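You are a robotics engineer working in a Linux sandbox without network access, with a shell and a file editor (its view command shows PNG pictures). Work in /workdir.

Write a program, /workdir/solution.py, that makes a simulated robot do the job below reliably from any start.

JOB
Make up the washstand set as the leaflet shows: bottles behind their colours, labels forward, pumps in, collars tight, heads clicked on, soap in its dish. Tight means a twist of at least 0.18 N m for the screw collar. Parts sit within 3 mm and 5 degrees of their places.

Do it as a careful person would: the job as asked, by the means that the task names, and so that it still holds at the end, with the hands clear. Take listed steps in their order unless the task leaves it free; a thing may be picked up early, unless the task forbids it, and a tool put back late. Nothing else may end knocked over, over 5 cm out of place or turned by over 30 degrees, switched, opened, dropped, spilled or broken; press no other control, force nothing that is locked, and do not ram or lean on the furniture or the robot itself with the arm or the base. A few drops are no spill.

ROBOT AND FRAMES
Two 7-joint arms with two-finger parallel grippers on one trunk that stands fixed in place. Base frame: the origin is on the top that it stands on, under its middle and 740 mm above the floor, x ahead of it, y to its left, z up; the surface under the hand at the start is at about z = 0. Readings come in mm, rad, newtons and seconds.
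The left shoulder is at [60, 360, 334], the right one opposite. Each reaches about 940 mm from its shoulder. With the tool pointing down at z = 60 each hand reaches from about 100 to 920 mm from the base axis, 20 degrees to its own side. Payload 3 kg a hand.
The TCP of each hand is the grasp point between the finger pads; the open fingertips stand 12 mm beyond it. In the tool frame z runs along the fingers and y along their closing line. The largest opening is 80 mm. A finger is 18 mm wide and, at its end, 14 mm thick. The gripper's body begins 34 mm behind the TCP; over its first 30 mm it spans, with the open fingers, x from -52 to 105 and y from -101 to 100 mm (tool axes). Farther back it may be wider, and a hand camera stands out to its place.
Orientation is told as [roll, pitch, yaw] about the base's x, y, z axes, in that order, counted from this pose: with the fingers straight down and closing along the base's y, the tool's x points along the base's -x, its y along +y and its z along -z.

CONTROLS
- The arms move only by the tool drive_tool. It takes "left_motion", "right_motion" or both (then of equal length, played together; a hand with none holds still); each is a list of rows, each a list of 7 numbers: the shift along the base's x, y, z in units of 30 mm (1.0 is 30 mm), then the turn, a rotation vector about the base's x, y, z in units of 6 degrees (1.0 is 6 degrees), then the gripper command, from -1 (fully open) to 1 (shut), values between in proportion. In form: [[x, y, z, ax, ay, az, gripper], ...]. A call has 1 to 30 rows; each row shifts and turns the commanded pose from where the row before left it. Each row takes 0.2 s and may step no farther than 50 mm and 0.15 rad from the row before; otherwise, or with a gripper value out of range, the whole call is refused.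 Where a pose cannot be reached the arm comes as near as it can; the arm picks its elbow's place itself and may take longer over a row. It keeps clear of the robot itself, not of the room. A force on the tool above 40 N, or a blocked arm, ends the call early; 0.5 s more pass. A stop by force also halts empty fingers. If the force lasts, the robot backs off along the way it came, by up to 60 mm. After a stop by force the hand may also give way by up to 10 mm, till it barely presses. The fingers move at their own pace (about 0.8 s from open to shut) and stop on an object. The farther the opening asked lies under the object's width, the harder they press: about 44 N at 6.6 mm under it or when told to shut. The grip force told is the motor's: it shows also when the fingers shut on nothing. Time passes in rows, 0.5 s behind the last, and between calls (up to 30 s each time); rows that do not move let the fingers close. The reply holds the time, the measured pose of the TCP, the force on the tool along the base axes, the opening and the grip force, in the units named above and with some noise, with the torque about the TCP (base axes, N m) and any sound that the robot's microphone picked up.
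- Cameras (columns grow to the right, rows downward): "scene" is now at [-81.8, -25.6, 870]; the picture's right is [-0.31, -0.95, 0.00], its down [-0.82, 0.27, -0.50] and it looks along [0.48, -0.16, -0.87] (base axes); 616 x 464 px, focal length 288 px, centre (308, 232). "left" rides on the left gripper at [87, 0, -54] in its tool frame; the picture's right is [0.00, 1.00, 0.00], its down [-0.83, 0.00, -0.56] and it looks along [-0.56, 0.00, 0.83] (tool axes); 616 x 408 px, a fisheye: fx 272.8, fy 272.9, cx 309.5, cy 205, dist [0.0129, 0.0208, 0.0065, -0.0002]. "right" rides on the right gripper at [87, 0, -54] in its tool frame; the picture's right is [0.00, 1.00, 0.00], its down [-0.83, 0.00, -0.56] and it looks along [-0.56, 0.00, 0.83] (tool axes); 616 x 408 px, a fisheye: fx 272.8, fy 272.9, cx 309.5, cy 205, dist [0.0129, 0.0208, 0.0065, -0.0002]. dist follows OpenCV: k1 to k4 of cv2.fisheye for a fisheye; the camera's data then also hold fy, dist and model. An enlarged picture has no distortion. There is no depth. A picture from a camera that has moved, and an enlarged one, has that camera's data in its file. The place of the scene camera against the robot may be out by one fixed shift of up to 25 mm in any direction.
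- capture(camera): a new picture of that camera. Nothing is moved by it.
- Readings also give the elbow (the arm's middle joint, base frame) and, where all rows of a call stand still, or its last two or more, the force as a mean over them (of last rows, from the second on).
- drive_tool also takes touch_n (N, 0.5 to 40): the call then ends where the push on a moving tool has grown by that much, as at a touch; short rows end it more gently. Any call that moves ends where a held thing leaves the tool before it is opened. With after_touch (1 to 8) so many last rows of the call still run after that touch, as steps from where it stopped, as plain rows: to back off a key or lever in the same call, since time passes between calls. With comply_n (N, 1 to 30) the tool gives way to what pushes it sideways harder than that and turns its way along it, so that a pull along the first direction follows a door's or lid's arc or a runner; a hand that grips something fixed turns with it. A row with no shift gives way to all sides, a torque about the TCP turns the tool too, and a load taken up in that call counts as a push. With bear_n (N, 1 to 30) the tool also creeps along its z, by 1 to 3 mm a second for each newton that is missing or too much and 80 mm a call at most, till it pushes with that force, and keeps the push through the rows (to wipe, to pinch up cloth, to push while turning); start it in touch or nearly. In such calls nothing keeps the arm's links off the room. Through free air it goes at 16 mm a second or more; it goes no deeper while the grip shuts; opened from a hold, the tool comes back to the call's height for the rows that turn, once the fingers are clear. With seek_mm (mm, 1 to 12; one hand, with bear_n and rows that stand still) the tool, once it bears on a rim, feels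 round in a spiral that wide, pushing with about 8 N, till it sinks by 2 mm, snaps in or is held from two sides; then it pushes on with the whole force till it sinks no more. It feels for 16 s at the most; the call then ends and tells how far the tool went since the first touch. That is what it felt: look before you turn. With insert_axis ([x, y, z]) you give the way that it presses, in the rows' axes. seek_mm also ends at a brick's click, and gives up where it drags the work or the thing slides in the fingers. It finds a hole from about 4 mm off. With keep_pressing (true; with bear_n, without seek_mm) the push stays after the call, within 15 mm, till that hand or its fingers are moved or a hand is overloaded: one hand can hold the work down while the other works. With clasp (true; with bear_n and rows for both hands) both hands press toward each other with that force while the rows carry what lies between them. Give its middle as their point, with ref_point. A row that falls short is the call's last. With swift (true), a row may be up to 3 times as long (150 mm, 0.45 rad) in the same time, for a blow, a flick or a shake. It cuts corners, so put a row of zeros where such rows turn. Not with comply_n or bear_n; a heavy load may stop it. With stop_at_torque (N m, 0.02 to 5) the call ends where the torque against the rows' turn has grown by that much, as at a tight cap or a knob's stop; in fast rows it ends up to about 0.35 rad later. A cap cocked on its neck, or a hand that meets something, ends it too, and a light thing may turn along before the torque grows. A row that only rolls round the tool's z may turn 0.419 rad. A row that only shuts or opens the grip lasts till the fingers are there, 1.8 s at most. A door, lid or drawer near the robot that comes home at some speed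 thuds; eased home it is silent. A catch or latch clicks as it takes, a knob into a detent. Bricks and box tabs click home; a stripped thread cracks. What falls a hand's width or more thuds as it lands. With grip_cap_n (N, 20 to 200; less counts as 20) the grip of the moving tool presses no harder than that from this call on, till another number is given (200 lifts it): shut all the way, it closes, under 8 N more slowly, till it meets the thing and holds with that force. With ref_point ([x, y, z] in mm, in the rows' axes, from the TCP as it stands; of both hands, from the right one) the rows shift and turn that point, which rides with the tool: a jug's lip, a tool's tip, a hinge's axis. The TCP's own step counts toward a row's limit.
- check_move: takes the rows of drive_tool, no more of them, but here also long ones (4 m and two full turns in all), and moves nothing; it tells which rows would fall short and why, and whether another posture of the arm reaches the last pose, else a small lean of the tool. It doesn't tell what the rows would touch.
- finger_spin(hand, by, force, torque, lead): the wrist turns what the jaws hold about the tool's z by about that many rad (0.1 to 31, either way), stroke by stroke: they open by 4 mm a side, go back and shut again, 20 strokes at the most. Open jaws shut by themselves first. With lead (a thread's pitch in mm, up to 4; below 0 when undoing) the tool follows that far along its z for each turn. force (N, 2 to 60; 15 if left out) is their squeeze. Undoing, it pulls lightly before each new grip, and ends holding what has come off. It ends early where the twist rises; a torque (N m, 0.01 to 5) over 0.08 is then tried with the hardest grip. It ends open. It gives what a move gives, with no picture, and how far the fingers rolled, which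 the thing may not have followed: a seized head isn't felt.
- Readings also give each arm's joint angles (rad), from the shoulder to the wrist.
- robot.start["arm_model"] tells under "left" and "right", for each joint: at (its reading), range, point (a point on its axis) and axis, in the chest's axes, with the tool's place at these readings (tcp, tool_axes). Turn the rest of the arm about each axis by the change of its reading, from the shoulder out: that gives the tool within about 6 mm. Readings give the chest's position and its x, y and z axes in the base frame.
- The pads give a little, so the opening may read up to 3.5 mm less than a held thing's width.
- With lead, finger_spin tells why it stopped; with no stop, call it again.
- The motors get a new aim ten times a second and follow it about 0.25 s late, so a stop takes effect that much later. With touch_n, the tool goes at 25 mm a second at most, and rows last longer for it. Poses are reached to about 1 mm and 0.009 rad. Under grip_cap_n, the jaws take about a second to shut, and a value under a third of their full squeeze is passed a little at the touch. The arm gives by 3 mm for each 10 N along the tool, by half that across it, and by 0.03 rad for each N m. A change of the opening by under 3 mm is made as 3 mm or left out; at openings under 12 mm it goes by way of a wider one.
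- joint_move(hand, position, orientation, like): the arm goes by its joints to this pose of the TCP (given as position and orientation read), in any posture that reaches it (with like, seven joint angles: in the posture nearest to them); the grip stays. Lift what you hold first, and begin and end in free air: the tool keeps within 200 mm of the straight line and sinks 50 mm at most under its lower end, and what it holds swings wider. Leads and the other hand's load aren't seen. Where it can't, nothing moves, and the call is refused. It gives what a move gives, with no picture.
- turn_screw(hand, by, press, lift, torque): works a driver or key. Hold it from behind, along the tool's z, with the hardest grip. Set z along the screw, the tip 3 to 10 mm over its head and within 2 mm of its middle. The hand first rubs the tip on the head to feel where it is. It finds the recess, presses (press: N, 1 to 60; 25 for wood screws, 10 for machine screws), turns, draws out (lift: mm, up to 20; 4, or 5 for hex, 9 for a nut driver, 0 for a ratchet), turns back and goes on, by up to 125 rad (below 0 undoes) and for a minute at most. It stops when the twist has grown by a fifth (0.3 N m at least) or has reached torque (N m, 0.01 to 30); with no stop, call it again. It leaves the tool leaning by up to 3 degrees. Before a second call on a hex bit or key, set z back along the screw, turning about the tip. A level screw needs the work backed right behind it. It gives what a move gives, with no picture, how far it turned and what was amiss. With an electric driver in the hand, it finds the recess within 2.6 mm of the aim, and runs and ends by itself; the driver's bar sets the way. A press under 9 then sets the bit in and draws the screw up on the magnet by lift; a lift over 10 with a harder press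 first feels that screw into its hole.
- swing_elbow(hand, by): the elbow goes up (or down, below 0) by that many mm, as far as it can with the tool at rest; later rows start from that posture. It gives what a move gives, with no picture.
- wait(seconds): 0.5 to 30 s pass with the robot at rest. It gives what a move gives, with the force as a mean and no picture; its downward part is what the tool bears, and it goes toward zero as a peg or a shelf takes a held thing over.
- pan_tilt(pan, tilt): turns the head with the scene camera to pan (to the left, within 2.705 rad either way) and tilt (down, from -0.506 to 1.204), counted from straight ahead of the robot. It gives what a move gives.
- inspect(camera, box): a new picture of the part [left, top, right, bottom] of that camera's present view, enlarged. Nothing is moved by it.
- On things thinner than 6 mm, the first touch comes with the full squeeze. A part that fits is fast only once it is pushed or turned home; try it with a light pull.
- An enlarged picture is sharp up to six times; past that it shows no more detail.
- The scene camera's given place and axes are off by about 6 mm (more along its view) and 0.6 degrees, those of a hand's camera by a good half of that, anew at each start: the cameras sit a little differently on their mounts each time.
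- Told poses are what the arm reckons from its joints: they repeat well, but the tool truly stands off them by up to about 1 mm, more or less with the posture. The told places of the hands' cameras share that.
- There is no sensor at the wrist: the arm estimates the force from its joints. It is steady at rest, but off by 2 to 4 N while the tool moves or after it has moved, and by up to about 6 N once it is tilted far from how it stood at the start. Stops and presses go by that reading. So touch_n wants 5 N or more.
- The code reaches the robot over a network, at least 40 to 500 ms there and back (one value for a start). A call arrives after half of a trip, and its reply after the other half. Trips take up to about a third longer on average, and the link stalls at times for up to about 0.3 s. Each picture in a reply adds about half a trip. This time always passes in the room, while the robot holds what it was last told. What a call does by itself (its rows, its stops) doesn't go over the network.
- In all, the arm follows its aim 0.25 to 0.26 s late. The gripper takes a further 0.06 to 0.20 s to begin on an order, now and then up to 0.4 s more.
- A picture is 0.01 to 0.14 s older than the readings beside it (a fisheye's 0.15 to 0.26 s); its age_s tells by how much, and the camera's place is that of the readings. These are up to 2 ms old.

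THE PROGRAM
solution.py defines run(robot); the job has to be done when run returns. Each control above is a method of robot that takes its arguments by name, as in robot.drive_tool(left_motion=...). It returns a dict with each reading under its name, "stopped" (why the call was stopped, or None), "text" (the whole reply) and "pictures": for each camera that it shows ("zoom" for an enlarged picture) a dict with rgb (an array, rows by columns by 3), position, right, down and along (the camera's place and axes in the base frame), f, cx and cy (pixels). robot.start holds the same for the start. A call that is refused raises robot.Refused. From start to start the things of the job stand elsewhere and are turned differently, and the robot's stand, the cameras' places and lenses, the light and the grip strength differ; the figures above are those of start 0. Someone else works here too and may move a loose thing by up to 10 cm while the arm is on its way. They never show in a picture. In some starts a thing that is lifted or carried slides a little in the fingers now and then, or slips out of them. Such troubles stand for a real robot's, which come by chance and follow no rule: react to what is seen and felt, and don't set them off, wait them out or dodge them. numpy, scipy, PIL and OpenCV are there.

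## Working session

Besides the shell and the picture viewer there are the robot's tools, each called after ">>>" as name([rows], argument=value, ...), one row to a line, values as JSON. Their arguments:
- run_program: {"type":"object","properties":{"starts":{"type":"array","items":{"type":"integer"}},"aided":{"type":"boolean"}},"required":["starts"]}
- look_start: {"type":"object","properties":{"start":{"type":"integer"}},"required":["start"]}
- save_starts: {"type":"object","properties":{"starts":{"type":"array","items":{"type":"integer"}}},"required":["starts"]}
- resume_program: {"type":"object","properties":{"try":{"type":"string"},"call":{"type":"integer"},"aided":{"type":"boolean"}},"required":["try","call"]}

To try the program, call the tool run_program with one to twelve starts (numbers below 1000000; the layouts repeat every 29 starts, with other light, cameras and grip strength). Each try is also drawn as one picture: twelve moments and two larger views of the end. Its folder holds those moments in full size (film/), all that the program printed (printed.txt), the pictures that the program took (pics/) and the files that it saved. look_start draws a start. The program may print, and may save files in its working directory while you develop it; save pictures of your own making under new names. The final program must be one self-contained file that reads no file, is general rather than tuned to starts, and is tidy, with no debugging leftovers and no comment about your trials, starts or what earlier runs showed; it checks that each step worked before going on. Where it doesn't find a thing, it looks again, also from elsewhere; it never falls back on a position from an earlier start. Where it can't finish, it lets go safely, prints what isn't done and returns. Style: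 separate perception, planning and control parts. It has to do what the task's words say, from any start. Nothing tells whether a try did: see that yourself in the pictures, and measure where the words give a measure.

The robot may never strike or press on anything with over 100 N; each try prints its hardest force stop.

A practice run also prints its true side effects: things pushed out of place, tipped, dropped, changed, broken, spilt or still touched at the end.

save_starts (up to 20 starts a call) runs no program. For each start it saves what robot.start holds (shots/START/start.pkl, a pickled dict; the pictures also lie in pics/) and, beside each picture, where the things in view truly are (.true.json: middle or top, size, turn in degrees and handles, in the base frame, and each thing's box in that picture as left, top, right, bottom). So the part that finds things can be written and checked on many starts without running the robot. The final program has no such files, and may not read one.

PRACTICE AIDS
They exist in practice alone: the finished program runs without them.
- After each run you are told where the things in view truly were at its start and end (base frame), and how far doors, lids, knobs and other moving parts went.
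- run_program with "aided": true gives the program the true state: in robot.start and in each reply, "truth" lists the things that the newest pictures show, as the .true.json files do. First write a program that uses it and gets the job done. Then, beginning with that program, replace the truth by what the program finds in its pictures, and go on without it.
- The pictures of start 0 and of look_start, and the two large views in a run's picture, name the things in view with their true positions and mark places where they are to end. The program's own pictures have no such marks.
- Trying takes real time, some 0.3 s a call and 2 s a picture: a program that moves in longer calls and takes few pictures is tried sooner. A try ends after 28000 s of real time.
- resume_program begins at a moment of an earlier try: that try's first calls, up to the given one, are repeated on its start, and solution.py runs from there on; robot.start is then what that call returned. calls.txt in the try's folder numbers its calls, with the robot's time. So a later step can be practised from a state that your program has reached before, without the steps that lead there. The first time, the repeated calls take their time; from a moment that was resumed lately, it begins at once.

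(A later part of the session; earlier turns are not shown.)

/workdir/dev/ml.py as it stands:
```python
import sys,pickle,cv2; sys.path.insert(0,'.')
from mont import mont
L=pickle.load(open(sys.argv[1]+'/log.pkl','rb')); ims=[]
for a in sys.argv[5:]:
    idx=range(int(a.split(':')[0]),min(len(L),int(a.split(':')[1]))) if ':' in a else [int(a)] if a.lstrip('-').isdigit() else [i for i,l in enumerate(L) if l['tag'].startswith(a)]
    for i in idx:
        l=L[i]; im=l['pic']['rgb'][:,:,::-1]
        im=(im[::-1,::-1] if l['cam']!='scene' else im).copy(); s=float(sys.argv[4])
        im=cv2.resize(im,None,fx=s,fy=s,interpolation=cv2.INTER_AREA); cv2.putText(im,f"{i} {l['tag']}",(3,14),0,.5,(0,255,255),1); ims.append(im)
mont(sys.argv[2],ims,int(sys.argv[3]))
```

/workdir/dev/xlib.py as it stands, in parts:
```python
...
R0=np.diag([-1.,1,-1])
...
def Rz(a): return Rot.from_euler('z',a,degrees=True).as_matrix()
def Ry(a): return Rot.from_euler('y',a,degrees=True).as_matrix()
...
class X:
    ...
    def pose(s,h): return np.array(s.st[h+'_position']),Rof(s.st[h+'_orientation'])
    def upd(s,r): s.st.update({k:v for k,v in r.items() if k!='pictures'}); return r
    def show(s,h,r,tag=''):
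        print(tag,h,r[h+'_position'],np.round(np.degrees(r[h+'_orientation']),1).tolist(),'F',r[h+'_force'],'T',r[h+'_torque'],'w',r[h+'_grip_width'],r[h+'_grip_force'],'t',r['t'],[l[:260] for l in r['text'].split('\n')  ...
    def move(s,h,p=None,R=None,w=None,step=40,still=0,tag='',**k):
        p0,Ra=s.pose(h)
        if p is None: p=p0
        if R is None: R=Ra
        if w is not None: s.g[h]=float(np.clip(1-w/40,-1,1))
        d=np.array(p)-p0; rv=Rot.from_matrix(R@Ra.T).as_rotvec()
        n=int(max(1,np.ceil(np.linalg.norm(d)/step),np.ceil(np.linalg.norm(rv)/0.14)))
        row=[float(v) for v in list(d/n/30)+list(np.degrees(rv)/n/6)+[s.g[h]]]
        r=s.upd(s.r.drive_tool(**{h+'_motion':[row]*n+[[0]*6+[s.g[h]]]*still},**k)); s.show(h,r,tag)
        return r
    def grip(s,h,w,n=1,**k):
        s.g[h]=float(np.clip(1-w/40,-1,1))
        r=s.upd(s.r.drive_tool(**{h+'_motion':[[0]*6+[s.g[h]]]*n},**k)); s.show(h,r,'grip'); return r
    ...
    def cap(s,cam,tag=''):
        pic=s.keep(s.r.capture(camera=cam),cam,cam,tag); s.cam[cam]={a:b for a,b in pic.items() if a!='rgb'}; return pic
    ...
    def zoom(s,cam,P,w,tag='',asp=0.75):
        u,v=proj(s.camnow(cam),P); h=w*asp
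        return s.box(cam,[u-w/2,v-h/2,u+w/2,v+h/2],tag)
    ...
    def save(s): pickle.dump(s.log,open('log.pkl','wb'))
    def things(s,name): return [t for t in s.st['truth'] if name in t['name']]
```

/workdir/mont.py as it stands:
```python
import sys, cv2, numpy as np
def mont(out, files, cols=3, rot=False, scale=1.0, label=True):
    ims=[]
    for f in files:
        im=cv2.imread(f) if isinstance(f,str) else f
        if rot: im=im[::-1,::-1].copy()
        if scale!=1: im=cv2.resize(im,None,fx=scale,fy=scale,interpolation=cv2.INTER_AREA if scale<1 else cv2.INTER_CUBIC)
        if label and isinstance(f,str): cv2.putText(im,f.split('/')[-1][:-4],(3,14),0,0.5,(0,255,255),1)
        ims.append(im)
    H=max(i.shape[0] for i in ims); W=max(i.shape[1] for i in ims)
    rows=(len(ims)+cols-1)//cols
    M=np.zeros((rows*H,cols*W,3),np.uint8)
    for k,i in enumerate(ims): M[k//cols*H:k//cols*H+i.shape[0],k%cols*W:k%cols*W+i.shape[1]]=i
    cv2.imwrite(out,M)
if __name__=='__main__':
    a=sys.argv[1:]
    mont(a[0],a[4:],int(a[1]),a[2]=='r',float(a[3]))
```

```bash
cd /workdir; cut -c1-330 runs/006_start0/printed.txt | head -90 | grep -v "^left\|^chest\|^head pan"; python3 dev/ml.py runs/006_start0 tmp/a.png 4 .75 1:9
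```

```text
 right [401.7, -481.6, 220.5] [0.4, 0.1, -20.0] F [0.8, -0.7, -0.8] T [0.05, 0.04, 0.01] w 39.9 0.1 t 154.4 []
 right [402.6, -482.6, 59.8] [0.1, 0.1, -20.1] F [-1.4, -0.5, -0.6] T [0.01, -0.12, 0.08] w 49.9 0.2 t 156.5 []
 right [402.3, -481.9, 18.8] [0.1, 0.1, -20.1] F [-0.8, -0.8, 0.1] T [0.09, -0.13, 0.09] w 49.9 0.1 t 158.3 []
grip right [402.2, -481.9, 18.8] [0.1, 0.1, -20.1] F [-0.8, -1.0, 0.2] T [0.1, -0.14, 0.09] w 30.8 26.0 t 160.2 []
 right [401.7, -482.0, 219.4] [0.0, 0.1, -20.0] F [1.0, -0.1, -1.2] T [-0.12, -0.07, 0.04] w 30.8 26.3 t 162.5 []
 right [456.1, -189.3, 220.6] [0.1, 0.0, 50.0] F [-0.8, 0.6, -0.6] T [-0.11, -0.12, -0.05] w 30.8 25.2 t 165.5 []
 right [455.6, -189.7, 184.7] [0.1, 0.0, 49.9] F [0.0, -0.8, -0.7] T [0.0, -0.04, -0.01] w 30.8 26.0 t 166.8 []
 right [455.6, -189.7, 184.7] [0.1, 0.0, 49.9] F [0.1, -0.7, -0.7] T [0.0, -0.02, -0.01] w 30.8 26.3 t 168.1 []
down right [456.4, -189.3, 150.4] [0.1, 0.0, 49.9] F [-0.4, -0.8, -0.2] T [0.04, -0.06, 0.16] w 30.8 26.1 t 170.5 []
down right [456.6, -189.4, 144.5] [0.1, 0.0, 49.8] F [0.7, 0.0, -0.3] T [0.07, 0.1, 0.08] w 30.6 25.9 t 172.3 ["stopped in row 6 (right hand): the force on the tool changed by as much as was asked; the commanded pose now lies on the row's line, as far along as the tool got"]
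[([457.0, -189.0, 135.0], 6.0, 6, [124.0, 146.0], {})]
spin right [456.6, -187.9, 144.6] [0.1, -0.1, 49.7] F [0.7, -2.0, -0.1] T [0.17, 0.04, -0.05] w 47.8 0.1 t 202.3 ['fingers rolled: 6.283', 'strokes: 4']
[([456.0, -189.0, 128.0], 3.0, 0, [119.0, 137.0], {})]
[([456.0, -189.0, 69.0], 50.0, 0, [12.0, 125.0], {})]
t: 202.3
right_position: [456.6, -187.9, 144.6]
right_orientation: [0.002, -0.002, 0.868]
right_force: [0.7, -2.0, -0.1]
right_mean force: [0.76, -1.93, -0.26]
right_torque: [0.17, 0.04, -0.05]
right_grip_width: 47.8
right_grip_force: 0.1
right_joint angles: [1.995, -0.38, -1.674, 2.587, -0.675, 0.627, 0.021]
right_elbow: [186.2, -440.1, 624.1]
fingers rolled: 6.283
strokes: 4 ['stopped', 'text', 't', 'left_position', 'left_orientation', 'left_force', 'left_mean force', 'left_torque', 'left_grip_width', 'left_grip_force', 'left_joint angles', 'left_elbow', 'right_position', 'right_orientation', 'right_force', 'right_mean force', 'right_torque', 'right_grip_width', 'right_grip_force', 'right
spin right [456.6, -189.0, 142.6] [0.6, -0.5, 49.7] F [0.1, 1.3, -0.5] T [-0.21, -0.03, 0.05] w 47.6 0.1 t 232.9 ['fingers rolled: 6.283', 'strokes: 4']
[([456.0, -190.0, 125.0], 5.0, 0, [116.0, 134.0], {})]
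[([456.0, -190.0, 69.0], 49.0, 0, [12.0, 125.0], {})]
spin right [456.4, -190.7, 140.5] [1.0, -0.2, 49.8] F [-0.4, -0.2, -0.5] T [-0.06, -0.02, 0.03] w 47.6 0.1 t 263.8 ['fingers rolled: 6.283', 'strokes: 4']
[([456.0, -190.0, 123.0], 6.0, 0, [114.0, 132.0], {})]
[([456.0, -190.0, 69.0], 50.0, 0, [12.0, 125.0], {})]
grip right [456.4, -190.7, 140.5] [1.0, -0.2, 49.8] F [-0.3, -0.2, -0.6] T [-0.06, -0.02, 0.03] w 50.6 0.0 t 265.5 []
[2.007, -0.393, -1.7, 2.587, -0.677, 0.621, 0.009]
 right [456.1, -189.7, 184.7] [1.0, -0.2, 49.8] F [0.5, -0.9, 0.2] T [-0.02, 0.01, -0.12] w 50.6 0.0 t 267.0 []
[([456.0, -190.0, 123.0], 6.0, 0, [114.0, 132.0], {})]
[([456.0, -190.0, 90.0], 136.0, 0, [20.0, 159.0], {})]
[{'name': 'cement caddy', 'centre': [432.0, -274.0, 18.0], 'size': [244.0, 146.0, 36.0], 'yaw': 50.0, 'tilt': 0, 'foot_top_z': [0.0, 36.0]}]
 right [455.3, -189.8, 220.3] [1.0, -0.3, 49.8] F [1.5, 0.9, -0.5] T [-0.11, 0.24, -0.14] w 50.6 0.1 t 268.2 []
 right [458.9, -514.5, 219.8] [0.1, 0.2, -19.8] F [0.6, 0.3, -1.3] T [0.01, 0.0, 0.11] w 50.6 0.1 t 271.4 []
 right [457.4, -516.8, 60.0] [0.2, 0.0, -19.9] F [-0.4, -1.3, -0.5] T [0.12, 0.13, 0.04] w 50.6 0.0 t 274.1 []
 right [458.5, -516.2, 18.1] [0.2, 0.0, -19.9] F [0.9, 0.6, 0.2] T [-0.09, 0.12, 0.04] w 50.6 0.2 t 275.9 []
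grip right [458.4, -516.3, 18.1] [0.2, 0.0, -19.9] F [1.0, 0.6, 0.3] T [-0.09, 0.13, 0.03] w 31.5 25.8 t 277.8 []
 right [457.4, -516.1, 220.4] [0.2, 0.1, -19.9] F [0.0, -0.3, -0.7] T [-0.02, 0.04, 0.06] w 31.5 26.2 t 280.9 []
 right [404.9, -250.4, 219.5] [0.1, -0.2, 49.8] F [0.0, -0.4, -2.1] T [-0.06, -0.14, 0.05] w 31.3 26.0 t 283.9 []
 right [404.4, -250.5, 185.2] [0.0, -0.2, 49.9] F [-0.3, -1.2, -0.8] T [0.26, -0.04, -0.07] w 31.3 25.9 t 285.1 []
 right [404.1, -251.6, 185.3] [0.0, -0.2, 49.9] F [0.1, -1.7, -0.8] T [0.36, -0.03, -0.04] w 31.3 25.5 t 287.2 []
down right [404.2, -250.8, 150.3] [0.0, -0.2, 49.8] F [0.0, 0.8, -0.3] T [-0.06, 0.08, -0.07] w 31.3 25.8 t 289.8 []
down right [405.0, -250.4, 137.6] [0.0, -0.2, 49.8] F [0.0, -0.4, 1.2] T [0.07, -0.09, 0.08] w 31.3 25.8 t 292.2 ["stopped in row 9 (right hand): the force on the tool changed by as much as was asked; the commanded pose now lies on the row's line, as far along as the tool got"]
[([405.0, -250.0, 128.0], 52.0, 0, [119.0, 138.0], {})]
turn right [404.6, -250.8, 137.2] [-0.1, 0.0, 5.0] F [1.0, -0.5, -0.3] T [-0.27, 0.03, 0.09] w 31.3 25.3 t 293.8 []
turn right [404.5, -250.4, 137.0] [-0.2, 0.0, -39.8] F [0.1, 0.5, -0.4] T [-0.1, -0.12, 0.06] w 31.3 26.2 t 295.1 []
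turn right [404.0, -250.3, 136.7] [0.2, -0.1, -84.7] F [1.4, -1.0, 1.0] T [0.07, -0.12, -0.02] w 31.3 26.4 t 296.4 []
[([404.0, -250.0, 128.0], -82.0, 1, [119.0, 137.0], {})]
[([405.0, -251.0, 69.0], 48.0, 1, [12.0, 126.0], {})]
grip right [404.4, -250.4, 136.6] [-0.1, 0.0, -85.1] F [0.0, 0.3, -0.6] T [-0.02, -0.1, 0.06] w 42.2 0.2 t 297.8 []
grip right [404.2, -250.8, 136.0] [0.2, -0.1, 50.0] F [0.8, -0.9, -0.4] T [0.12, -0.06, -0.18] w 30.8 21.5 t 301.8 []
turn right [404.2, -250.5, 135.7] [0.1, -0.3, 14.7] F [0.0, -1.1, -1.2] T [0.12, 0.07, -0.01] w 30.8 21.4 t 303.4 ['stopped in row 3 (right hand): the torque grew by the amount asked; the commanded pose is now the measured one']
[([404.0, -251.0, 127.0], -118.0, 1, [118.0, 137.0], {})]
[([405.0, -251.0, 69.0], 52.0, 1, [12.0, 126.0], {})]
grip right [404.3, -250.6, 135.7] [0.1, -0.3, 14.7] F [0.0, -1.0, -1.2] T [0.12, 0.07, -0.01] w 49.8 0.1 t 304.9 []
[1.358, -0.29, -1.182, 2.824, -0.583, 0.497, 0.459]
 right [404.1, -250.9, 185.1] [0.1, -0.3, 14.7] F [1.5, -0.6, -1.2] T [0.0, 0.18, -0.11] w 49.8 0.1 t 306.4 []
[([405.0, -251.0, 127.0], -118.0, 0, [118.0, 136.0], {})]
[([405.0, -252.0, 90.0], -126.0, 0, [20.0, 159.0], {})]
[{'name': 'cement caddy', 'centre': [432.0, -274.0, 18.0], 'size': [244.0, 146.0, 36.0], 'yaw': 50.0, 'tilt': 0, 'foot_top_z': [0.0, 36.0]}]
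 right [404.5, -250.9, 220.6] [0.1, -0.4, 14.7] F [1.6, -0.3, 0.2] T [-0.02, 0.09, -0.13] w 49.8 0.1 t 307.6 []
 right [487.9, -594.9, 219.4] [0.0, 0.0, -19.6] F [-0.2, -0.1, 0.3] T [0.04, 0.03, 0.12] w 49.8 0.0 t 310.9 []
 right [487.3, -597.0, 60.5] [0.1, 0.2, -19.7] F [0.7, -0.3, -0.3] T [-0.04, 0.09, -0.11] w 49.8 0.1 t 313.6 []
 right [486.8, -595.3, 18.0] [0.1, 0.2, -19.7] F [-0.3, -0.5, -0.9] T [-0.01, 0.1, -0.08] w 49.8 0.1 t 315.4 []
grip right [486.7, -595.4, 18.0] [0.1, 0.2, -19.7] F [-0.3, -0.6, -0.8] T [0.0, 0.11, -0.08] w 31.6 21.6 t 317.2 []
 right [487.3, -595.7, 220.6] [0.0, 0.2, -19.7] F [0.3, 0.4, 0.1] T [-0.02, 0.09, -0.08] w 31.5 26.0 t 319.6 []
 right [352.3, -312.8, 219.2] [0.0, 0.2, 50.0] F [-0.9, -0.4, -1.0] T [0.02, -0.13, -0.01] w 31.5 26.2 t 322.3 []
 right [353.9, -311.5, 185.2] [0.0, 0.2, 49.8] F [0.2, -0.4, -0.6] T [0.02, 0.04, 0.0] w 31.5 26.5 t 323.6 []
 right [353.7, -312.6, 185.1] [0.0, 0.2, 49.8] F [0.0, 0.5, -1.0] T [-0.05, 0.04, 0.08] w 31.5 26.1 t 324.9 []
down right [352.3, -311.2, 149.9] [0.0, 0.2, 49.8] F [0.9, 0.0, -1.6] T [-0.03, 0.05, -0.03] w 31.5 25.9 t 327.6 []
down right [352.8, -312.8, 137.2] [0.1, 0.2, 49.8] F [-0.2, -0.8, 0.8] T [-0.03, -0.01, -0.1] w 31.5 26.4 t 329.9 ["stopped in row 8 (right hand): the force on the tool changed by as much as was asked; the commanded pose now lies on the row's line, as far along as the tool got"]
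[([354.0, -312.0, 129.0], 51.0, 0, [120.0, 138.0], {})]
```

View /workdir/tmp/a.png

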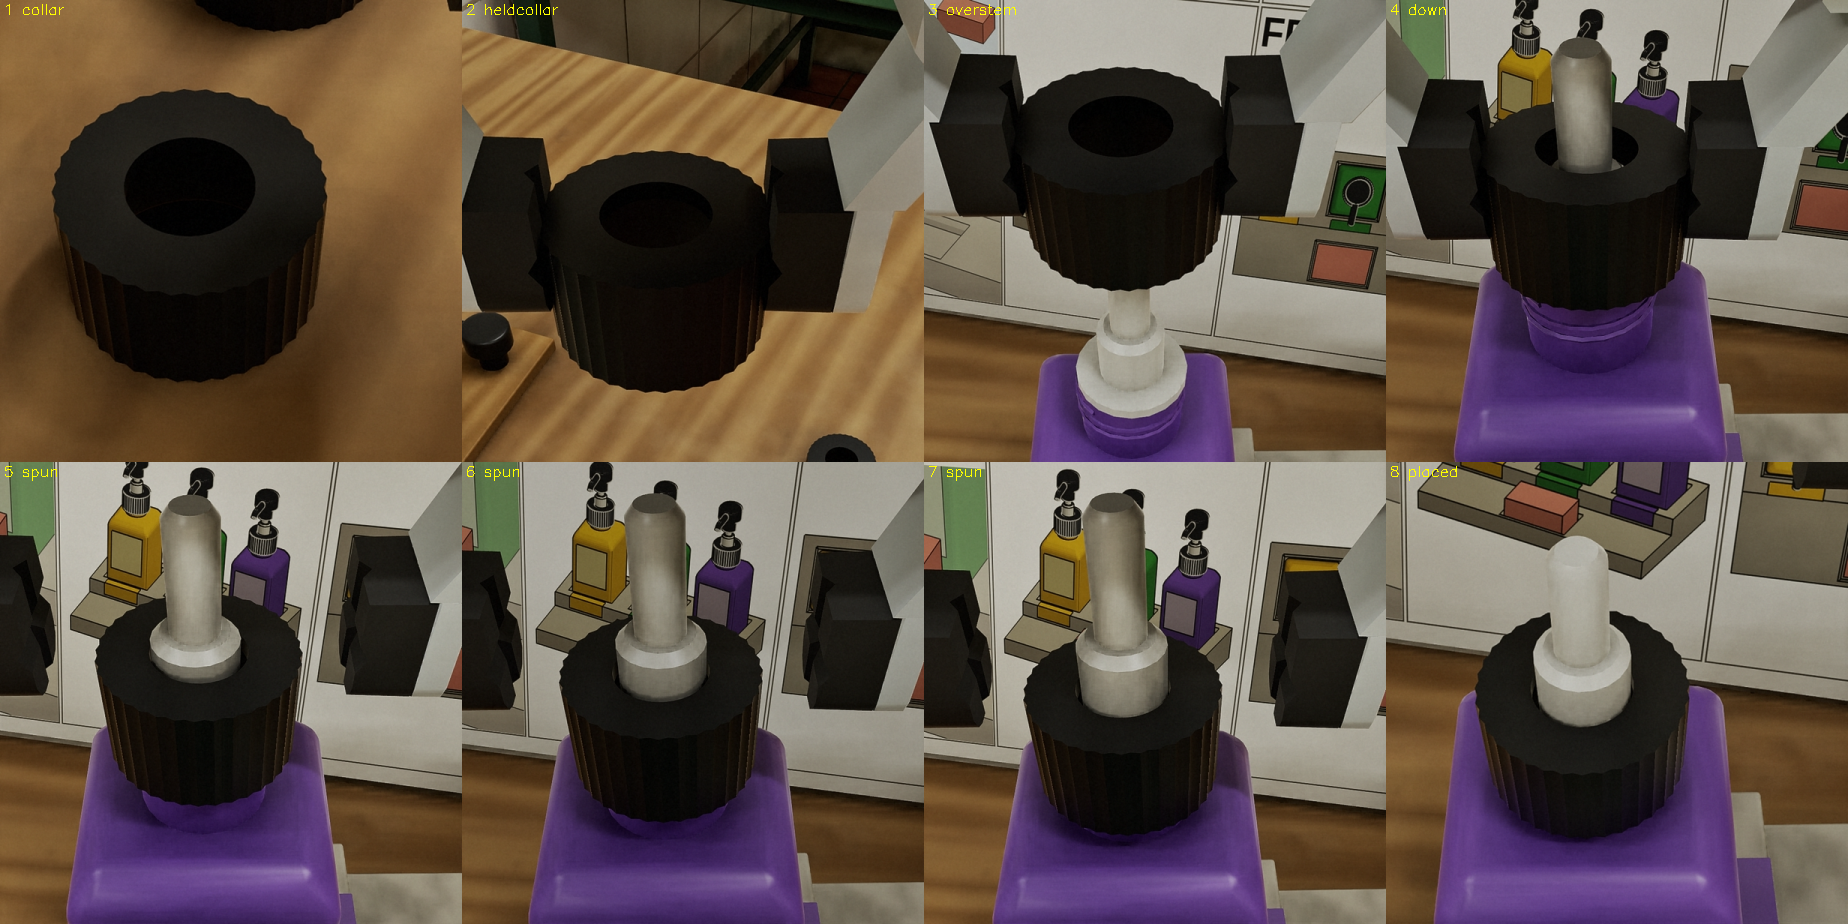

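```bash
cd /workdir; tail -3 runs/006_start0/calls.txt; cat > dev/x5.py <<'EOF'
def run(robot):
    x=X(robot)
    try: go(x,robot)
    finally: x.save()
def near(x,name,P): 
    return [(t['centre'],t['yaw'],t['tilt']) for t in x.things(name) if np.hypot(t['centre'][0]-P[0],t['centre'][1]-P[1])<130*(name=='caddy')+30]
def go(x,robot):
    H='right'; x.cap(H)
    C=np.array([431.6,-273.6,0]); Rc=Rz(50)
    def rows(r,**k): return x.upd(robot.drive_tool(right_motion=[[float(v) for v in a] for a in r],**k))
    def to(P,yaw):
        r=x.upd(robot.joint_move(hand=H,position=[P[0],P[1],230],orientation=[0,0,np.radians(yaw)],like=[0.3,-0.3,0,2.5,0,0.9,0.3-np.radians(yaw)])); x.show(H,r,'jm'); print(r['right_joint angles'])
    def state(P):
        x.zoom(H,[P[0],P[1],125],300,'s',1.0); print('   truth',near(x,'collar',P),near(x,'bottle',P),near(x,'caddy',P))
    def creep(P,step,limit,nmax):
        x.grip(H,0,2); t0=x.st['right_torque'][2]; s=''
        for k in range(nmax):
            r=rows([[0,0,-2.5*step/360/30,0,0,-step/6,1]]); s+=f" {np.degrees(r['right_orientation'][2]):.1f}:{r['right_torque'][2]:.2f}"
            if r.get('sound') or 'sound' in r['text'] or 'heard' in r['text']: s+=' SOUND '+r['text'][-200:]
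            if r['right_torque'][2]-t0>limit: break
        print(s); a=x.upd(robot.wait(seconds=1))['right_torque'][2]; state(P); x.grip(H,42,2); b=x.upd(robot.wait(seconds=1))['right_torque'][2]; print('held',a,'free',b); state(P)
        return a-b
    P=C+Rc@[80,35.4,0]; to(P,100); x.move(H,[P[0],P[1],132],w=44,still=2)
    for k in range(6):
        if creep(P,6,0.35,25)>0.2: break
        rows([[0,0,0,0,0,(100-np.degrees(x.st['right_orientation'][2]))/6/10,x.g[H]]]*10)
    creep(P,1.5,0.3,20)
    x.move(H,[P[0],P[1],230])
    P=C+Rc@[0,35.4,0]; to(P,60); x.move(H,[P[0],P[1],134],w=44,still=2)
    for k in range(3):
        r=x.upd(robot.finger_spin(hand=H,by=18,force=20,torque=0.25,lead=2.5)); x.show(H,r,'spin'); print(r['stopped'],r['right_joint angles']); state(P)
        if r['stopped'] or r['fingers rolled']<17: break
    creep(P,1.0,0.4,20)
    x.move(H,[P[0],P[1],230])
    # settling
    to(P,30); p0=x.pose(H)[0]; cmd=np.array([P[0],P[1],230.]); rng=np.random.default_rng(0)
    for k in range(14):
        d=rng.normal(size=3)*[10,10,5]*(1 if k%2==0 else 0.06); cmd=cmd+d
        rows([[*(d/30),0,0,0,x.g[H]]]); e=x.pose(H)[0]-cmd
        rows([[0]*6+[x.g[H]]]*3); print(d.round(1),e.round(1),(x.pose(H)[0]-cmd).round(1))
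EOF
cat dev/xlib.py dev/x5.py > solution.py
```

```text
165 397.0 s drive_tool
166 397.2 s inspect
167 398.3 s drive_tool
```

>>> resume_program(try="006_start0", call=167, aided=true)

```text
start 0: the program ran to its end; ended at 577 s after 104 calls; force stops 0; side effects: none; picture: runs/007_start0/film.png
truly, at the start (base frame, mm): cement caddy middle [432.0, -274.0, 18.0], turned 50.0 degrees; yellow pump bottle middle [255.0, 68.0, 57.0], turned 28.0 degrees; pump insert middle [614.0, -295.0, 89.0], turned -46.0 degrees; green pump bottle middle [140.0, 29.0, 57.0], turned -28.0 degrees; pump insert middle [656.0, -338.0, 89.0], turned -46.0 degrees; purple pump bottle middle [329.0, -16.0, 57.0], turned -161.0 degrees; pump insert middle [698.0, -381.0, 89.0], turned -46.0 degrees; pink soap cake middle [115.0, -130.0, 12.0], turned 127.0 degrees; screw collar middle [402.0, -482.0, 9.0], turned -61.0 degrees; pump head middle [535.0, -356.0, 20.0], turned 24.0 degrees; screw collar middle [458.0, -516.0, 9.0], turned -18.0 degrees; pump head middle [583.0, -405.0, 20.0], turned 138.0 degrees; screw collar middle [487.0, -596.0, 9.0], turned -19.0 degrees; pump head middle [629.0, -447.0, 20.0], turned 138.0 degrees; washstand set leaflet middle [560.0, 8.0, 133.0], turned -51.0 degrees; peg board middle [575.0, -414.0, 8.0], turned -42.0 degrees
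truly, at the end (base frame, mm): cement caddy middle [432.0, -274.0, 18.0], turned 50.0 degrees; yellow pump bottle middle [354.0, -313.0, 69.0], turned 48.0 degrees; pump insert middle [457.0, -191.0, 89.0], turned 135.0 degrees; green pump bottle middle [405.0, -252.0, 69.0], turned 48.0 degrees; pump insert middle [405.0, -252.0, 89.0], turned -131.0 degrees; purple pump bottle middle [457.0, -190.0, 69.0], turned 48.0 degrees; pump insert middle [354.0, -313.0, 90.0], turned -122.0 degrees; pink soap cake middle [115.0, -130.0, 12.0], turned 127.0 degrees; screw collar middle [457.0, -190.0, 121.0], turned 170.0 degrees; pump head middle [535.0, -356.0, 20.0], turned 24.0 degrees; screw collar middle [405.0, -252.0, 121.0], turned -140.0 degrees; pump head middle [583.0, -405.0, 20.0], turned 138.0 degrees; screw collar middle [354.0, -313.0, 125.0], turned -9.0 degrees; pump head middle [629.0, -447.0, 20.0], turned 138.0 degrees; washstand set leaflet middle [560.0, 8.0, 133.0], turned -51.0 degrees; pump stand middle [656.0, -338.0, 62.0], turned -46.0 degrees
.07] w 41.6 0.1 t 461.4 []
held 0.22 free -0.07
   truth [([457.0, -190.0, 121.0], 170.0, 0)] [([457.0, -190.0, 69.0], 48.0, 0)] [([432.0, -274.0, 18.0], 50.0, 0)]
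 right [455.2, -189.6, 229.9] [0.0, 0.0, 32.4] F [0.4, -0.4, -0.3] T [-0.05, 0.04, 0.02] w 41.6 0.0 t 464.9 []
jm right [404.4, -250.2, 230.1] [0.1, 0.0, 60.1] F [1.0, -0.9, -1.0] T [0.06, 0.23, -0.02] w 41.6 0.0 t 466.4 []
[0.572, -0.431, -0.284, 2.787, -0.166, 0.777, -0.618]
 right [404.7, -251.8, 134.3] [0.1, 0.0, 60.0] F [-0.6, 0.0, -0.8] T [-0.2, -0.05, -0.04] w 44.6 0.1 t 468.1 []
spin right [404.1, -252.6, 127.8] [0.1, -0.5, 57.7] F [-0.1, -0.2, 0.1] T [-0.06, -0.03, -0.01] w 48.8 0.1 t 531.4 ['fingers rolled: 13.177', 'strokes: 7', 'stopped: the twist at the wrist rose to the torque asked for']
the twist at the wrist rose to the torque asked for [0.337, -0.11, -0.037, 2.855, 0.007, 0.389, -0.712]
   truth [([405.0, -252.0, 121.0], -137.0, 0)] [([405.0, -252.0, 69.0], 50.0, 0)] [([432.0, -274.0, 18.0], 50.0, 0)]
grip right [404.1, -252.6, 127.7] [0.1, -0.5, 57.7] F [-0.2, -0.2, 0.0] T [-0.08, -0.06, -0.01] w 30.7 21.7 t 533.8 []
 56.7:0.08 55.7:0.11 55.0:0.23 54.5:0.49
   truth [([405.0, -251.0, 121.0], -140.0, 0)] [([405.0, -252.0, 69.0], 48.0, 0)] [([432.0, -274.0, 18.0], 50.0, 0)]
grip right [404.0, -252.5, 127.7] [0.0, -0.5, 53.7] F [0.7, -0.1, 0.0] T [-0.09, -0.03, 0.06] w 41.7 0.0 t 540.7 []
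held 0.32 free 0.05
   truth [([405.0, -252.0, 121.0], -140.0, 0)] [([405.0, -252.0, 69.0], 48.0, 0)] [([432.0, -274.0, 18.0], 50.0, 0)]
 right [404.3, -250.6, 230.8] [0.0, -0.5, 53.7] F [-0.3, 0.1, -0.4] T [0.03, 0.19, 0.07] w 41.7 0.1 t 544.1 []
jm right [404.4, -250.5, 229.9] [-0.1, -0.1, 30.0] F [1.1, -0.5, -0.3] T [-0.05, 0.18, 0.05] w 41.7 0.0 t 545.5 []
[0.105, -0.426, 0.22, 2.791, 0.129, 0.77, -0.312]
[ 1.3 -1.3  3.2] [ 0.2 -0.  -0.3] [ 0.2 -0.  -0.3]
[ 0.1 -0.3  0.1] [0.3 0.3 0.7] [0.3 0.3 0.6]
[13.   9.5 -3.5] [ 0.6 -0.4  0.3] [ 0.4 -0.4  0.3]
[-0.8 -0.4  0. ] [ 0.   0.2 -0. ] [0.1 0.2 0.1]
[-23.3  -2.2  -6.2] [ 0.4 -0.2  0.2] [ 0.6 -0.4  0.2]
[-0.4 -0.3 -0.1] [0.4 0.1 0.2] [ 0.5 -0.1  0.2]
[ 4.1 10.4 -0.6] [-0.   0.4  0.5] [-0.1  0.1  0.5]
[ 0.8 -0.4  0.1] [0.1 0.2 0.3] [0.1 0.2 0.4]
[ 9.   0.9 -3.7] [ 0.2  0.  -0.1] [ 0.   0.2 -0. ]
[-0.6 -0.3  0.1] [ 0.3 -0.5 -0.1] [ 0.3 -0.5 -0.1]
[-10.1  -2.1  -0.8] [-0.1 -0.5  0.4] [ 0.1 -0.4  0.4]
[0.3 0.1 0.1] [-0.2 -0.5  0.3] [-0.2 -0.5  0.3]
[-6.5 -1.3  3.9] [ 0.6 -0.3  0.4] [ 0.6 -0.3  0.3]
[ 0.9 -0.8  0.5] [-0.1 -0.3  0.2] [-0.1 -0.3  0.2]
```

```bash
cd /workdir; cut -c1-420 runs/007_start0/printed.txt
```

```text
jm right [456.9, -189.4, 230.1] [-0.1, 0.0, 100.0] F [0.6, -0.9, -0.3] T [0.05, -0.02, 0.06] w 48.6 0.1 t 403.9 []
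[0.459, -0.194, -0.054, 2.58, -0.017, 0.752, -1.326]
 right [455.1, -190.2, 132.4] [-0.2, 0.0, 100.0] F [0.8, -0.1, -2.2] T [-0.2, 0.12, -0.08] w 43.6 0.1 t 405.6 []
grip right [455.1, -190.2, 132.3] [-0.1, 0.0, 99.9] F [0.8, -0.2, -2.2] T [-0.2, 0.14, -0.08] w 31.5 21.9 t 407.5 []
 93.8:0.17 88.0:0.02 82.0:0.04 76.1:-0.03 70.2:-0.06 64.0:-0.10 58.1:-0.05 52.2:-0.09 46.1:-0.05 40.0:0.09 34.2:-0.05 27.9:-0.07 22.1:-0.01 15.9:-0.02 10.2:0.06 4.0:0.02 -1.7:0.08 -8.1:0.06 -13.8:-0.05 -19.7:0.00 -26.1:0.00 -31.8:0.03 -37.9:0.01 -43.8:-0.08 -49.9:0.05
   truth [([456.0, -190.0, 122.0], -144.0, 0)] [([456.0, -190.0, 70.0], 48.0, 0)] [([432.0, -274.0, 18.0], 50.0, 0)]
grip right [455.4, -190.0, 132.1] [0.2, -0.1, -49.9] F [1.5, -1.5, -0.7] T [0.07, 0.13, 0.02] w 42.4 0.1 t 433.6 []
held 0.02 free 0.01
   truth [([457.0, -190.0, 121.0], -144.0, 0)] [([457.0, -190.0, 69.0], 48.0, 0)] [([432.0, -274.0, 18.0], 50.0, 0)]
grip right [455.4, -189.8, 131.7] [0.0, 0.1, 100.0] F [0.8, 0.1, -0.6] T [0.1, -0.04, -0.01] w 31.3 26.7 t 440.0 []
 93.8:0.05 87.7:0.07 81.9:0.19 75.7:0.04 69.9:-0.17 64.2:-0.15 58.5:0.16 52.4:0.28 46.3:0.13 40.2:0.06 34.8:0.37
   truth [([456.0, -190.0, 121.0], 170.0, 0)] [([456.0, -190.0, 69.0], 48.0, 0)] [([432.0, -274.0, 18.0], 50.0, 0)]
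grip right [455.8, -189.5, 132.7] [-0.3, 0.0, 33.9] F [0.2, -1.7, -0.1] T [0.21, 0.03, -0.09] w 41.6 0.0 t 453.5 []
held 0.21 free -0.1
   truth [([457.0, -190.0, 121.0], 170.0, 0)] [([457.0, -190.0, 69.0], 48.0, 0)] [([432.0, -274.0, 18.0], 50.0, 0)]
grip right [455.7, -189.5, 132.6] [-0.3, 0.0, 33.9] F [0.1, -1.6, 0.0] T [0.23, 0.03, -0.09] w 30.6 21.3 t 457.1 []
 33.1:0.36
   truth [([456.0, -190.0, 121.0], 169.0, 0)] [([456.0, -190.0, 69.0], 48.0, 0)] [([432.0, -274.0, 18.0], 50.0, 0)]
grip right [455.8, -189.5, 132.6] [-0.3, 0.0, 32.3] F [0.6, -0.5, -0.4] T [0.12, 0.0, -0.07] w 41.6 0.1 t 461.4 []
held 0.22 free -0.07
   truth [([457.0, -190.0, 121.0], 170.0, 0)] [([457.0, -190.0, 69.0], 48.0, 0)] [([432.0, -274.0, 18.0], 50.0, 0)]
 right [455.2, -189.6, 229.9] [0.0, 0.0, 32.4] F [0.4, -0.4, -0.3] T [-0.05, 0.04, 0.02] w 41.6 0.0 t 464.9 []
jm right [404.4, -250.2, 230.1] [0.1, 0.0, 60.1] F [1.0, -0.9, -1.0] T [0.06, 0.23, -0.02] w 41.6 0.0 t 466.4 []
[0.572, -0.431, -0.284, 2.787, -0.166, 0.777, -0.618]
 right [404.7, -251.8, 134.3] [0.1, 0.0, 60.0] F [-0.6, 0.0, -0.8] T [-0.2, -0.05, -0.04] w 44.6 0.1 t 468.1 []
spin right [404.1, -252.6, 127.8] [0.1, -0.5, 57.7] F [-0.1, -0.2, 0.1] T [-0.06, -0.03, -0.01] w 48.8 0.1 t 531.4 ['fingers rolled: 13.177', 'strokes: 7', 'stopped: the twist at the wrist rose to the torque asked for']
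the twist at the wrist rose to the torque asked for [0.337, -0.11, -0.037, 2.855, 0.007, 0.389, -0.712]
   truth [([405.0, -252.0, 121.0], -137.0, 0)] [([405.0, -252.0, 69.0], 50.0, 0)] [([432.0, -274.0, 18.0], 50.0, 0)]
grip right [404.1, -252.6, 127.7] [0.1, -0.5, 57.7] F [-0.2, -0.2, 0.0] T [-0.08, -0.06, -0.01] w 30.7 21.7 t 533.8 []
 56.7:0.08 55.7:0.11 55.0:0.23 54.5:0.49
   truth [([405.0, -251.0, 121.0], -140.0, 0)] [([405.0, -252.0, 69.0], 48.0, 0)] [([432.0, -274.0, 18.0], 50.0, 0)]
grip right [404.0, -252.5, 127.7] [0.0, -0.5, 53.7] F [0.7, -0.1, 0.0] T [-0.09, -0.03, 0.06] w 41.7 0.0 t 540.7 []
held 0.32 free 0.05
   truth [([405.0, -252.0, 121.0], -140.0, 0)] [([405.0, -252.0, 69.0], 48.0, 0)] [([432.0, -274.0, 18.0], 50.0, 0)]
 right [404.3, -250.6, 230.8] [0.0, -0.5, 53.7] F [-0.3, 0.1, -0.4] T [0.03, 0.19, 0.07] w 41.7 0.1 t 544.1 []
jm right [404.4, -250.5, 229.9] [-0.1, -0.1, 30.0] F [1.1, -0.5, -0.3] T [-0.05, 0.18, 0.05] w 41.7 0.0 t 545.5 []
[0.105, -0.426, 0.22, 2.791, 0.129, 0.77, -0.312]
[ 1.3 -1.3  3.2] [ 0.2 -0.  -0.3] [ 0.2 -0.  -0.3]
[ 0.1 -0.3  0.1] [0.3 0.3 0.7] [0.3 0.3 0.6]
[13.   9.5 -3.5] [ 0.6 -0.4  0.3] [ 0.4 -0.4  0.3]
[-0.8 -0.4  0. ] [ 0.   0.2 -0. ] [0.1 0.2 0.1]
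[-23.3  -2.2  -6.2] [ 0.4 -0.2  0.2] [ 0.6 -0.4  0.2]
[-0.4 -0.3 -0.1] [0.4 0.1 0.2] [ 0.5 -0.1  0.2]
[ 4.1 10.4 -0.6] [-0.   0.4  0.5] [-0.1  0.1  0.5]
[ 0.8 -0.4  0.1] [0.1 0.2 0.3] [0.1 0.2 0.4]
[ 9.   0.9 -3.7] [ 0.2  0.  -0.1] [ 0.   0.2 -0. ]
[-0.6 -0.3  0.1] [ 0.3 -0.5 -0.1] [ 0.3 -0.5 -0.1]
[-10.1  -2.1  -0.8] [-0.1 -0.5  0.4] [ 0.1 -0.4  0.4]
[0.3 0.1 0.1] [-0.2 -0.5  0.3] [-0.2 -0.5  0.3]
[-6.5 -1.3  3.9] [ 0.6 -0.3  0.4] [ 0.6 -0.3  0.3]
[ 0.9 -0.8  0.5] [-0.1 -0.3  0.2] [-0.1 -0.3  0.2]
```

```bash
cd /workdir; tail -1 runs/007_start0/calls.txt; python3 - <<'EOF'
s=open('dev/xlib.py').read()
s=s.replace("        p0,Ra=s.pose(h)\n","        p0,Ra=s.cmd[h]\n").replace("s.show(h,r,tag)\n        return r\n    def grip","s.show(h,r,tag)\n        s.cmd[h]=s.pose(h) if r['stopped'] else (np.array(p,float),R)\n        return r\n    def grip")
open('dev/xlib.py','w').write(s)
EOF
cat > dev/x6.py <<'EOF'
def run(robot):
    x=X(robot)
    try: go(x,robot)
    finally: x.save()
def near(x,name,P): 
    return [(t['centre'],t['yaw'],t['tilt']) for t in x.things(name) if np.hypot(t['centre'][0]-P[0],t['centre'][1]-P[1])<130*(name=='caddy')+30]
def go(x,robot):
    H='right'; x.cap(H)
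    C=np.array([431.6,-273.6,0]); Rc=Rz(50)
    def O(yaw,tilt=0): return Rz(yaw)@Ry(tilt)@R0
    def to(P,yaw,tilt=0,z=230):
        r=x.upd(robot.joint_move(hand=H,position=[P[0],P[1],z],orientation=[0,np.radians(tilt),np.radians(yaw)],like=[0.,-0.2,0,2.5,0,0.9,-np.radians(yaw)])); x.show(H,r,'jm'); print(r['right_joint angles']); x.cmd[H]=(np.array([P[0],P[1],z]),O(yaw,tilt))
    def state(P,z=125):
        x.zoom(H,[P[0],P[1],z],170,'s',1.0); print('   truth',near(x,'collar',P),near(x,'bottle',P),near(x,'insert',P),near(x,'head',P))
    P=np.array([354,-313,0]); to(P,0,20); z=133.
    x.move(H,[P[0],P[1],z],w=44,still=2)
    for k in range(8):
        x.grip(H,0,1,grip_cap_n=22); z-=0.7; a=x.move(H,[P[0],P[1],z],O(-90,20),still=2)['right_torque'][2]; b=x.grip(H,44)['right_torque'][2]; print('TWIST',a-b, x.st['right_joint angles']); state(P)
        if a-b>0.2: break
        x.move(H,[P[0],P[1],z],O(0,20))
    x.move(H,[P[0],P[1],230])
    for i,(b,yaw,sp,tilt,P) in enumerate([([621.3,-455.5],48,48,0,[457,-190]),([575.3,-413.5],48,48,0,[405,-252]),([530.3,-345.5],84,-66,-25,[354,-313])]):
        to(b,yaw,tilt); x.move(H,[*b,70],w=44,still=2); x.zoom(H,[*b,25],150,'head',1.0)
        x.move(H,[*b,28],still=2); x.grip(H,0,grip_cap_n=[25,60,25][i]); x.move(H,[*b,60],step=8); x.move(H,[*b,230],still=2); x.zoom(H,[*b,225],170,'heldhead',1.0); print(near(x,'head',b))
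        y2=yaw+(-40-sp); to(P,y2,tilt); x.move(H,[*P,186],still=2); state(P,165)
        x.move(H,[*P,150],step=2,touch_n=6,tag='touch'); state(P,165)
        if i<2:
            for k in range(14):
                p=x.cmd[H][0]; r=x.move(H,p-[0,0,1.5],still=2,tag='press')
                if r['stopped'] or r['right_force'][2]>30: break
            state(P,160)
            x.move(H,x.cmd[H][0]+[0,0,8],step=2,still=2); state(P,160)
            x.grip(H,44); x.move(H,[*P,200],still=2); state(P,160)
        else:
            x.grip(H,44); x.move(H,[*P,200],still=2); state(P,160)
            x.grip(H,0); x.move(H,[*P,200],O(y2,0)); x.move(H,[*P,150],step=2,touch_n=30,tag='push'); state(P,160)
            x.move(H,[*P,215],still=2); state(P,160)
        x.move(H,[*P,240],w=44)
    b=[115,-130]; to([300,-150],37,20,260); x.move(H,[*b,100],w=80,still=2); x.zoom(H,[*b,12],200,'soap',1.0)
    x.move(H,[*b,20],still=2); x.grip(H,0,grip_cap_n=20); x.move(H,[*b,120],still=2); x.zoom(H,[*b,112],260,'heldsoap',1.0); print(near(x,'soap',b))
    x.move(H,[200,-130,260]); x.move(H,[*b,120]); x.move(H,[*b,30]); x.move(H,[*b,10],step=3,touch_n=6); x.grip(H,80); x.move(H,[*b,120])
EOF
cat dev/xlib.py dev/x6.py > solution.py
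```

```text
271 576.6 s drive_tool
```

>>> resume_program(try="007_start0", call=271, aided=true)

```text
start 0: the program ran to its end; ended at 797 s after 142 calls; force stops 0; side effects: none; picture: runs/008_start0/film.png
truly, at the start (base frame, mm): cement caddy middle [432.0, -274.0, 18.0], turned 50.0 degrees; yellow pump bottle middle [255.0, 68.0, 57.0], turned 28.0 degrees; pump insert middle [614.0, -295.0, 89.0], turned -46.0 degrees; green pump bottle middle [140.0, 29.0, 57.0], turned -28.0 degrees; pump insert middle [656.0, -338.0, 89.0], turned -46.0 degrees; purple pump bottle middle [329.0, -16.0, 57.0], turned -161.0 degrees; pump insert middle [698.0, -381.0, 89.0], turned -46.0 degrees; pink soap cake middle [115.0, -130.0, 12.0], turned 127.0 degrees; screw collar middle [402.0, -482.0, 9.0], turned -61.0 degrees; pump head middle [535.0, -356.0, 20.0], turned 24.0 degrees; screw collar middle [458.0, -516.0, 9.0], turned -18.0 degrees; pump head middle [583.0, -405.0, 20.0], turned 138.0 degrees; screw collar middle [487.0, -596.0, 9.0], turned -19.0 degrees; pump head middle [629.0, -447.0, 20.0], turned 138.0 degrees; washstand set leaflet middle [560.0, 8.0, 133.0], turned -51.0 degrees; peg board middle [575.0, -414.0, 8.0], turned -42.0 degrees
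truly, at the end (base frame, mm): cement caddy middle [432.0, -274.0, 18.0], turned 50.0 degrees; yellow pump bottle middle [354.0, -313.0, 69.0], turned 49.0 degrees; pump insert middle [459.0, -190.0, 89.0], turned 137.0 degrees; green pump bottle middle [453.0, -281.0, 58.0], turned 50.0 degrees; pump insert middle [467.0, -292.0, 47.0], turned -131.0 degrees; purple pump bottle middle [458.0, -190.0, 69.0], turned 50.0 degrees; pump insert middle [355.0, -313.0, 89.0], turned -121.0 degrees; pink soap cake middle [114.0, -130.0, 12.0], turned 127.0 degrees; screw collar middle [458.0, -190.0, 121.0], turned 172.0 degrees; pump head middle [364.0, -321.0, 163.0], turned 50.0 degrees; screw collar middle [488.0, -310.0, 31.0], turned -126.0 degrees; pump head middle [321.0, -138.0, 12.0], turned 136.0 degrees; screw collar middle [354.0, -313.0, 121.0], turned -144.0 degrees; pump head middle [468.0, -198.0, 163.0], turned 51.0 degrees
[0.5, 1.3, -0.3] T [-0.15, 0.01, 0.03] w 0.0 32.0 t 768.5 []
 right [353.8, -313.0, 200.0] [-0.3, -0.2, 109.9] F [0.1, -0.3, -0.4] T [-0.02, 0.02, -0.07] w 0.0 32.1 t 770.0 []
push right [354.7, -312.1, 187.0] [-0.2, -0.3, 110.0] F [1.2, -1.1, 1.2] T [0.09, 0.23, 0.0] w 0.0 31.5 t 773.4 ["stopped in row 14 (right hand): the force on the tool changed by as much as was asked; the commanded pose now lies on the row's line, as far along as the tool got"]
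   truth [([354.0, -313.0, 121.0], -144.0, 0)] [([354.0, -313.0, 68.0], 49.0, 0)] [([355.0, -313.0, 89.0], -121.0, 0)] [([364.0, -321.0, 163.0], 50.0, 1)]
 right [352.7, -314.0, 214.5] [-0.3, -0.3, 110.0] F [0.3, -0.9, -1.7] T [0.01, -0.01, -0.07] w 0.0 32.2 t 775.0 []
   truth [([354.0, -313.0, 121.0], -144.0, 0)] [([354.0, -313.0, 69.0], 49.0, 0)] [([355.0, -313.0, 89.0], -121.0, 0)] [([364.0, -321.0, 163.0], 50.0, 1)]
 right [353.1, -313.4, 239.7] [0.1, 0.1, 110.0] F [0.5, -1.4, -0.3] T [0.02, -0.01, 0.01] w 43.6 0.1 t 776.7 []
jm right [299.8, -150.3, 259.9] [0.0, 20.0, 37.1] F [-1.4, -1.4, -0.1] T [0.12, -0.11, -0.12] w 43.6 0.1 t 779.8 []
[0.164, -0.457, 0.532, 2.628, 0.223, 1.279, -0.141]
 right [115.6, -129.8, 100.1] [0.0, 20.0, 37.1] F [-0.5, -1.2, -1.2] T [0.12, -0.05, -0.05] w 79.6 0.1 t 782.3 []
 right [115.5, -129.6, 19.7] [0.0, 20.1, 37.1] F [-0.5, -0.7, -0.3] T [0.08, -0.08, 0.0] w 79.6 0.2 t 784.1 []
grip right [115.4, -129.8, 19.6] [0.0, 20.0, 37.1] F [-0.6, -1.0, -0.3] T [0.11, -0.11, -0.03] w 62.0 17.6 t 786.2 []
 right [114.8, -129.8, 119.9] [0.0, 20.1, 37.0] F [-1.2, -1.0, -1.0] T [0.04, -0.18, 0.02] w 62.0 17.8 t 787.9 []
[([114.0, -130.0, 113.0], 127.0, 0)]
 right [200.8, -130.0, 259.6] [0.0, 20.1, 37.1] F [-1.8, -1.5, 0.4] T [0.09, -0.28, -0.06] w 62.0 17.5 t 790.0 []
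 right [114.2, -130.1, 119.6] [0.0, 20.0, 37.0] F [0.2, -1.3, -0.9] T [0.11, -0.21, -0.04] w 62.0 17.8 t 791.7 []
 right [115.1, -129.1, 30.2] [0.1, 20.0, 37.1] F [-1.7, -0.9, -0.7] T [0.11, -0.25, 0.02] w 62.0 18.0 t 793.1 []
 right [115.3, -129.9, 19.1] [0.0, 20.0, 37.1] F [0.2, -1.4, -2.0] T [0.05, -0.01, -0.15] w 62.0 17.4 t 795.0 ["stopped in row 5 (right hand): the force on the tool changed by as much as was asked; the commanded pose now lies on the row's line, as far along as the tool got"]
grip right [115.2, -130.0, 19.0] [0.0, 20.0, 37.1] F [-0.1, -1.7, -1.1] T [0.04, -0.07, -0.11] w 80.0 0.1 t 796.1 []
 right [114.4, -130.1, 119.5] [0.0, 19.8, 37.0] F [-1.0, -0.9, 0.4] T [0.11, -0.28, -0.2] w 80.0 0.1 t 797.4 []
```

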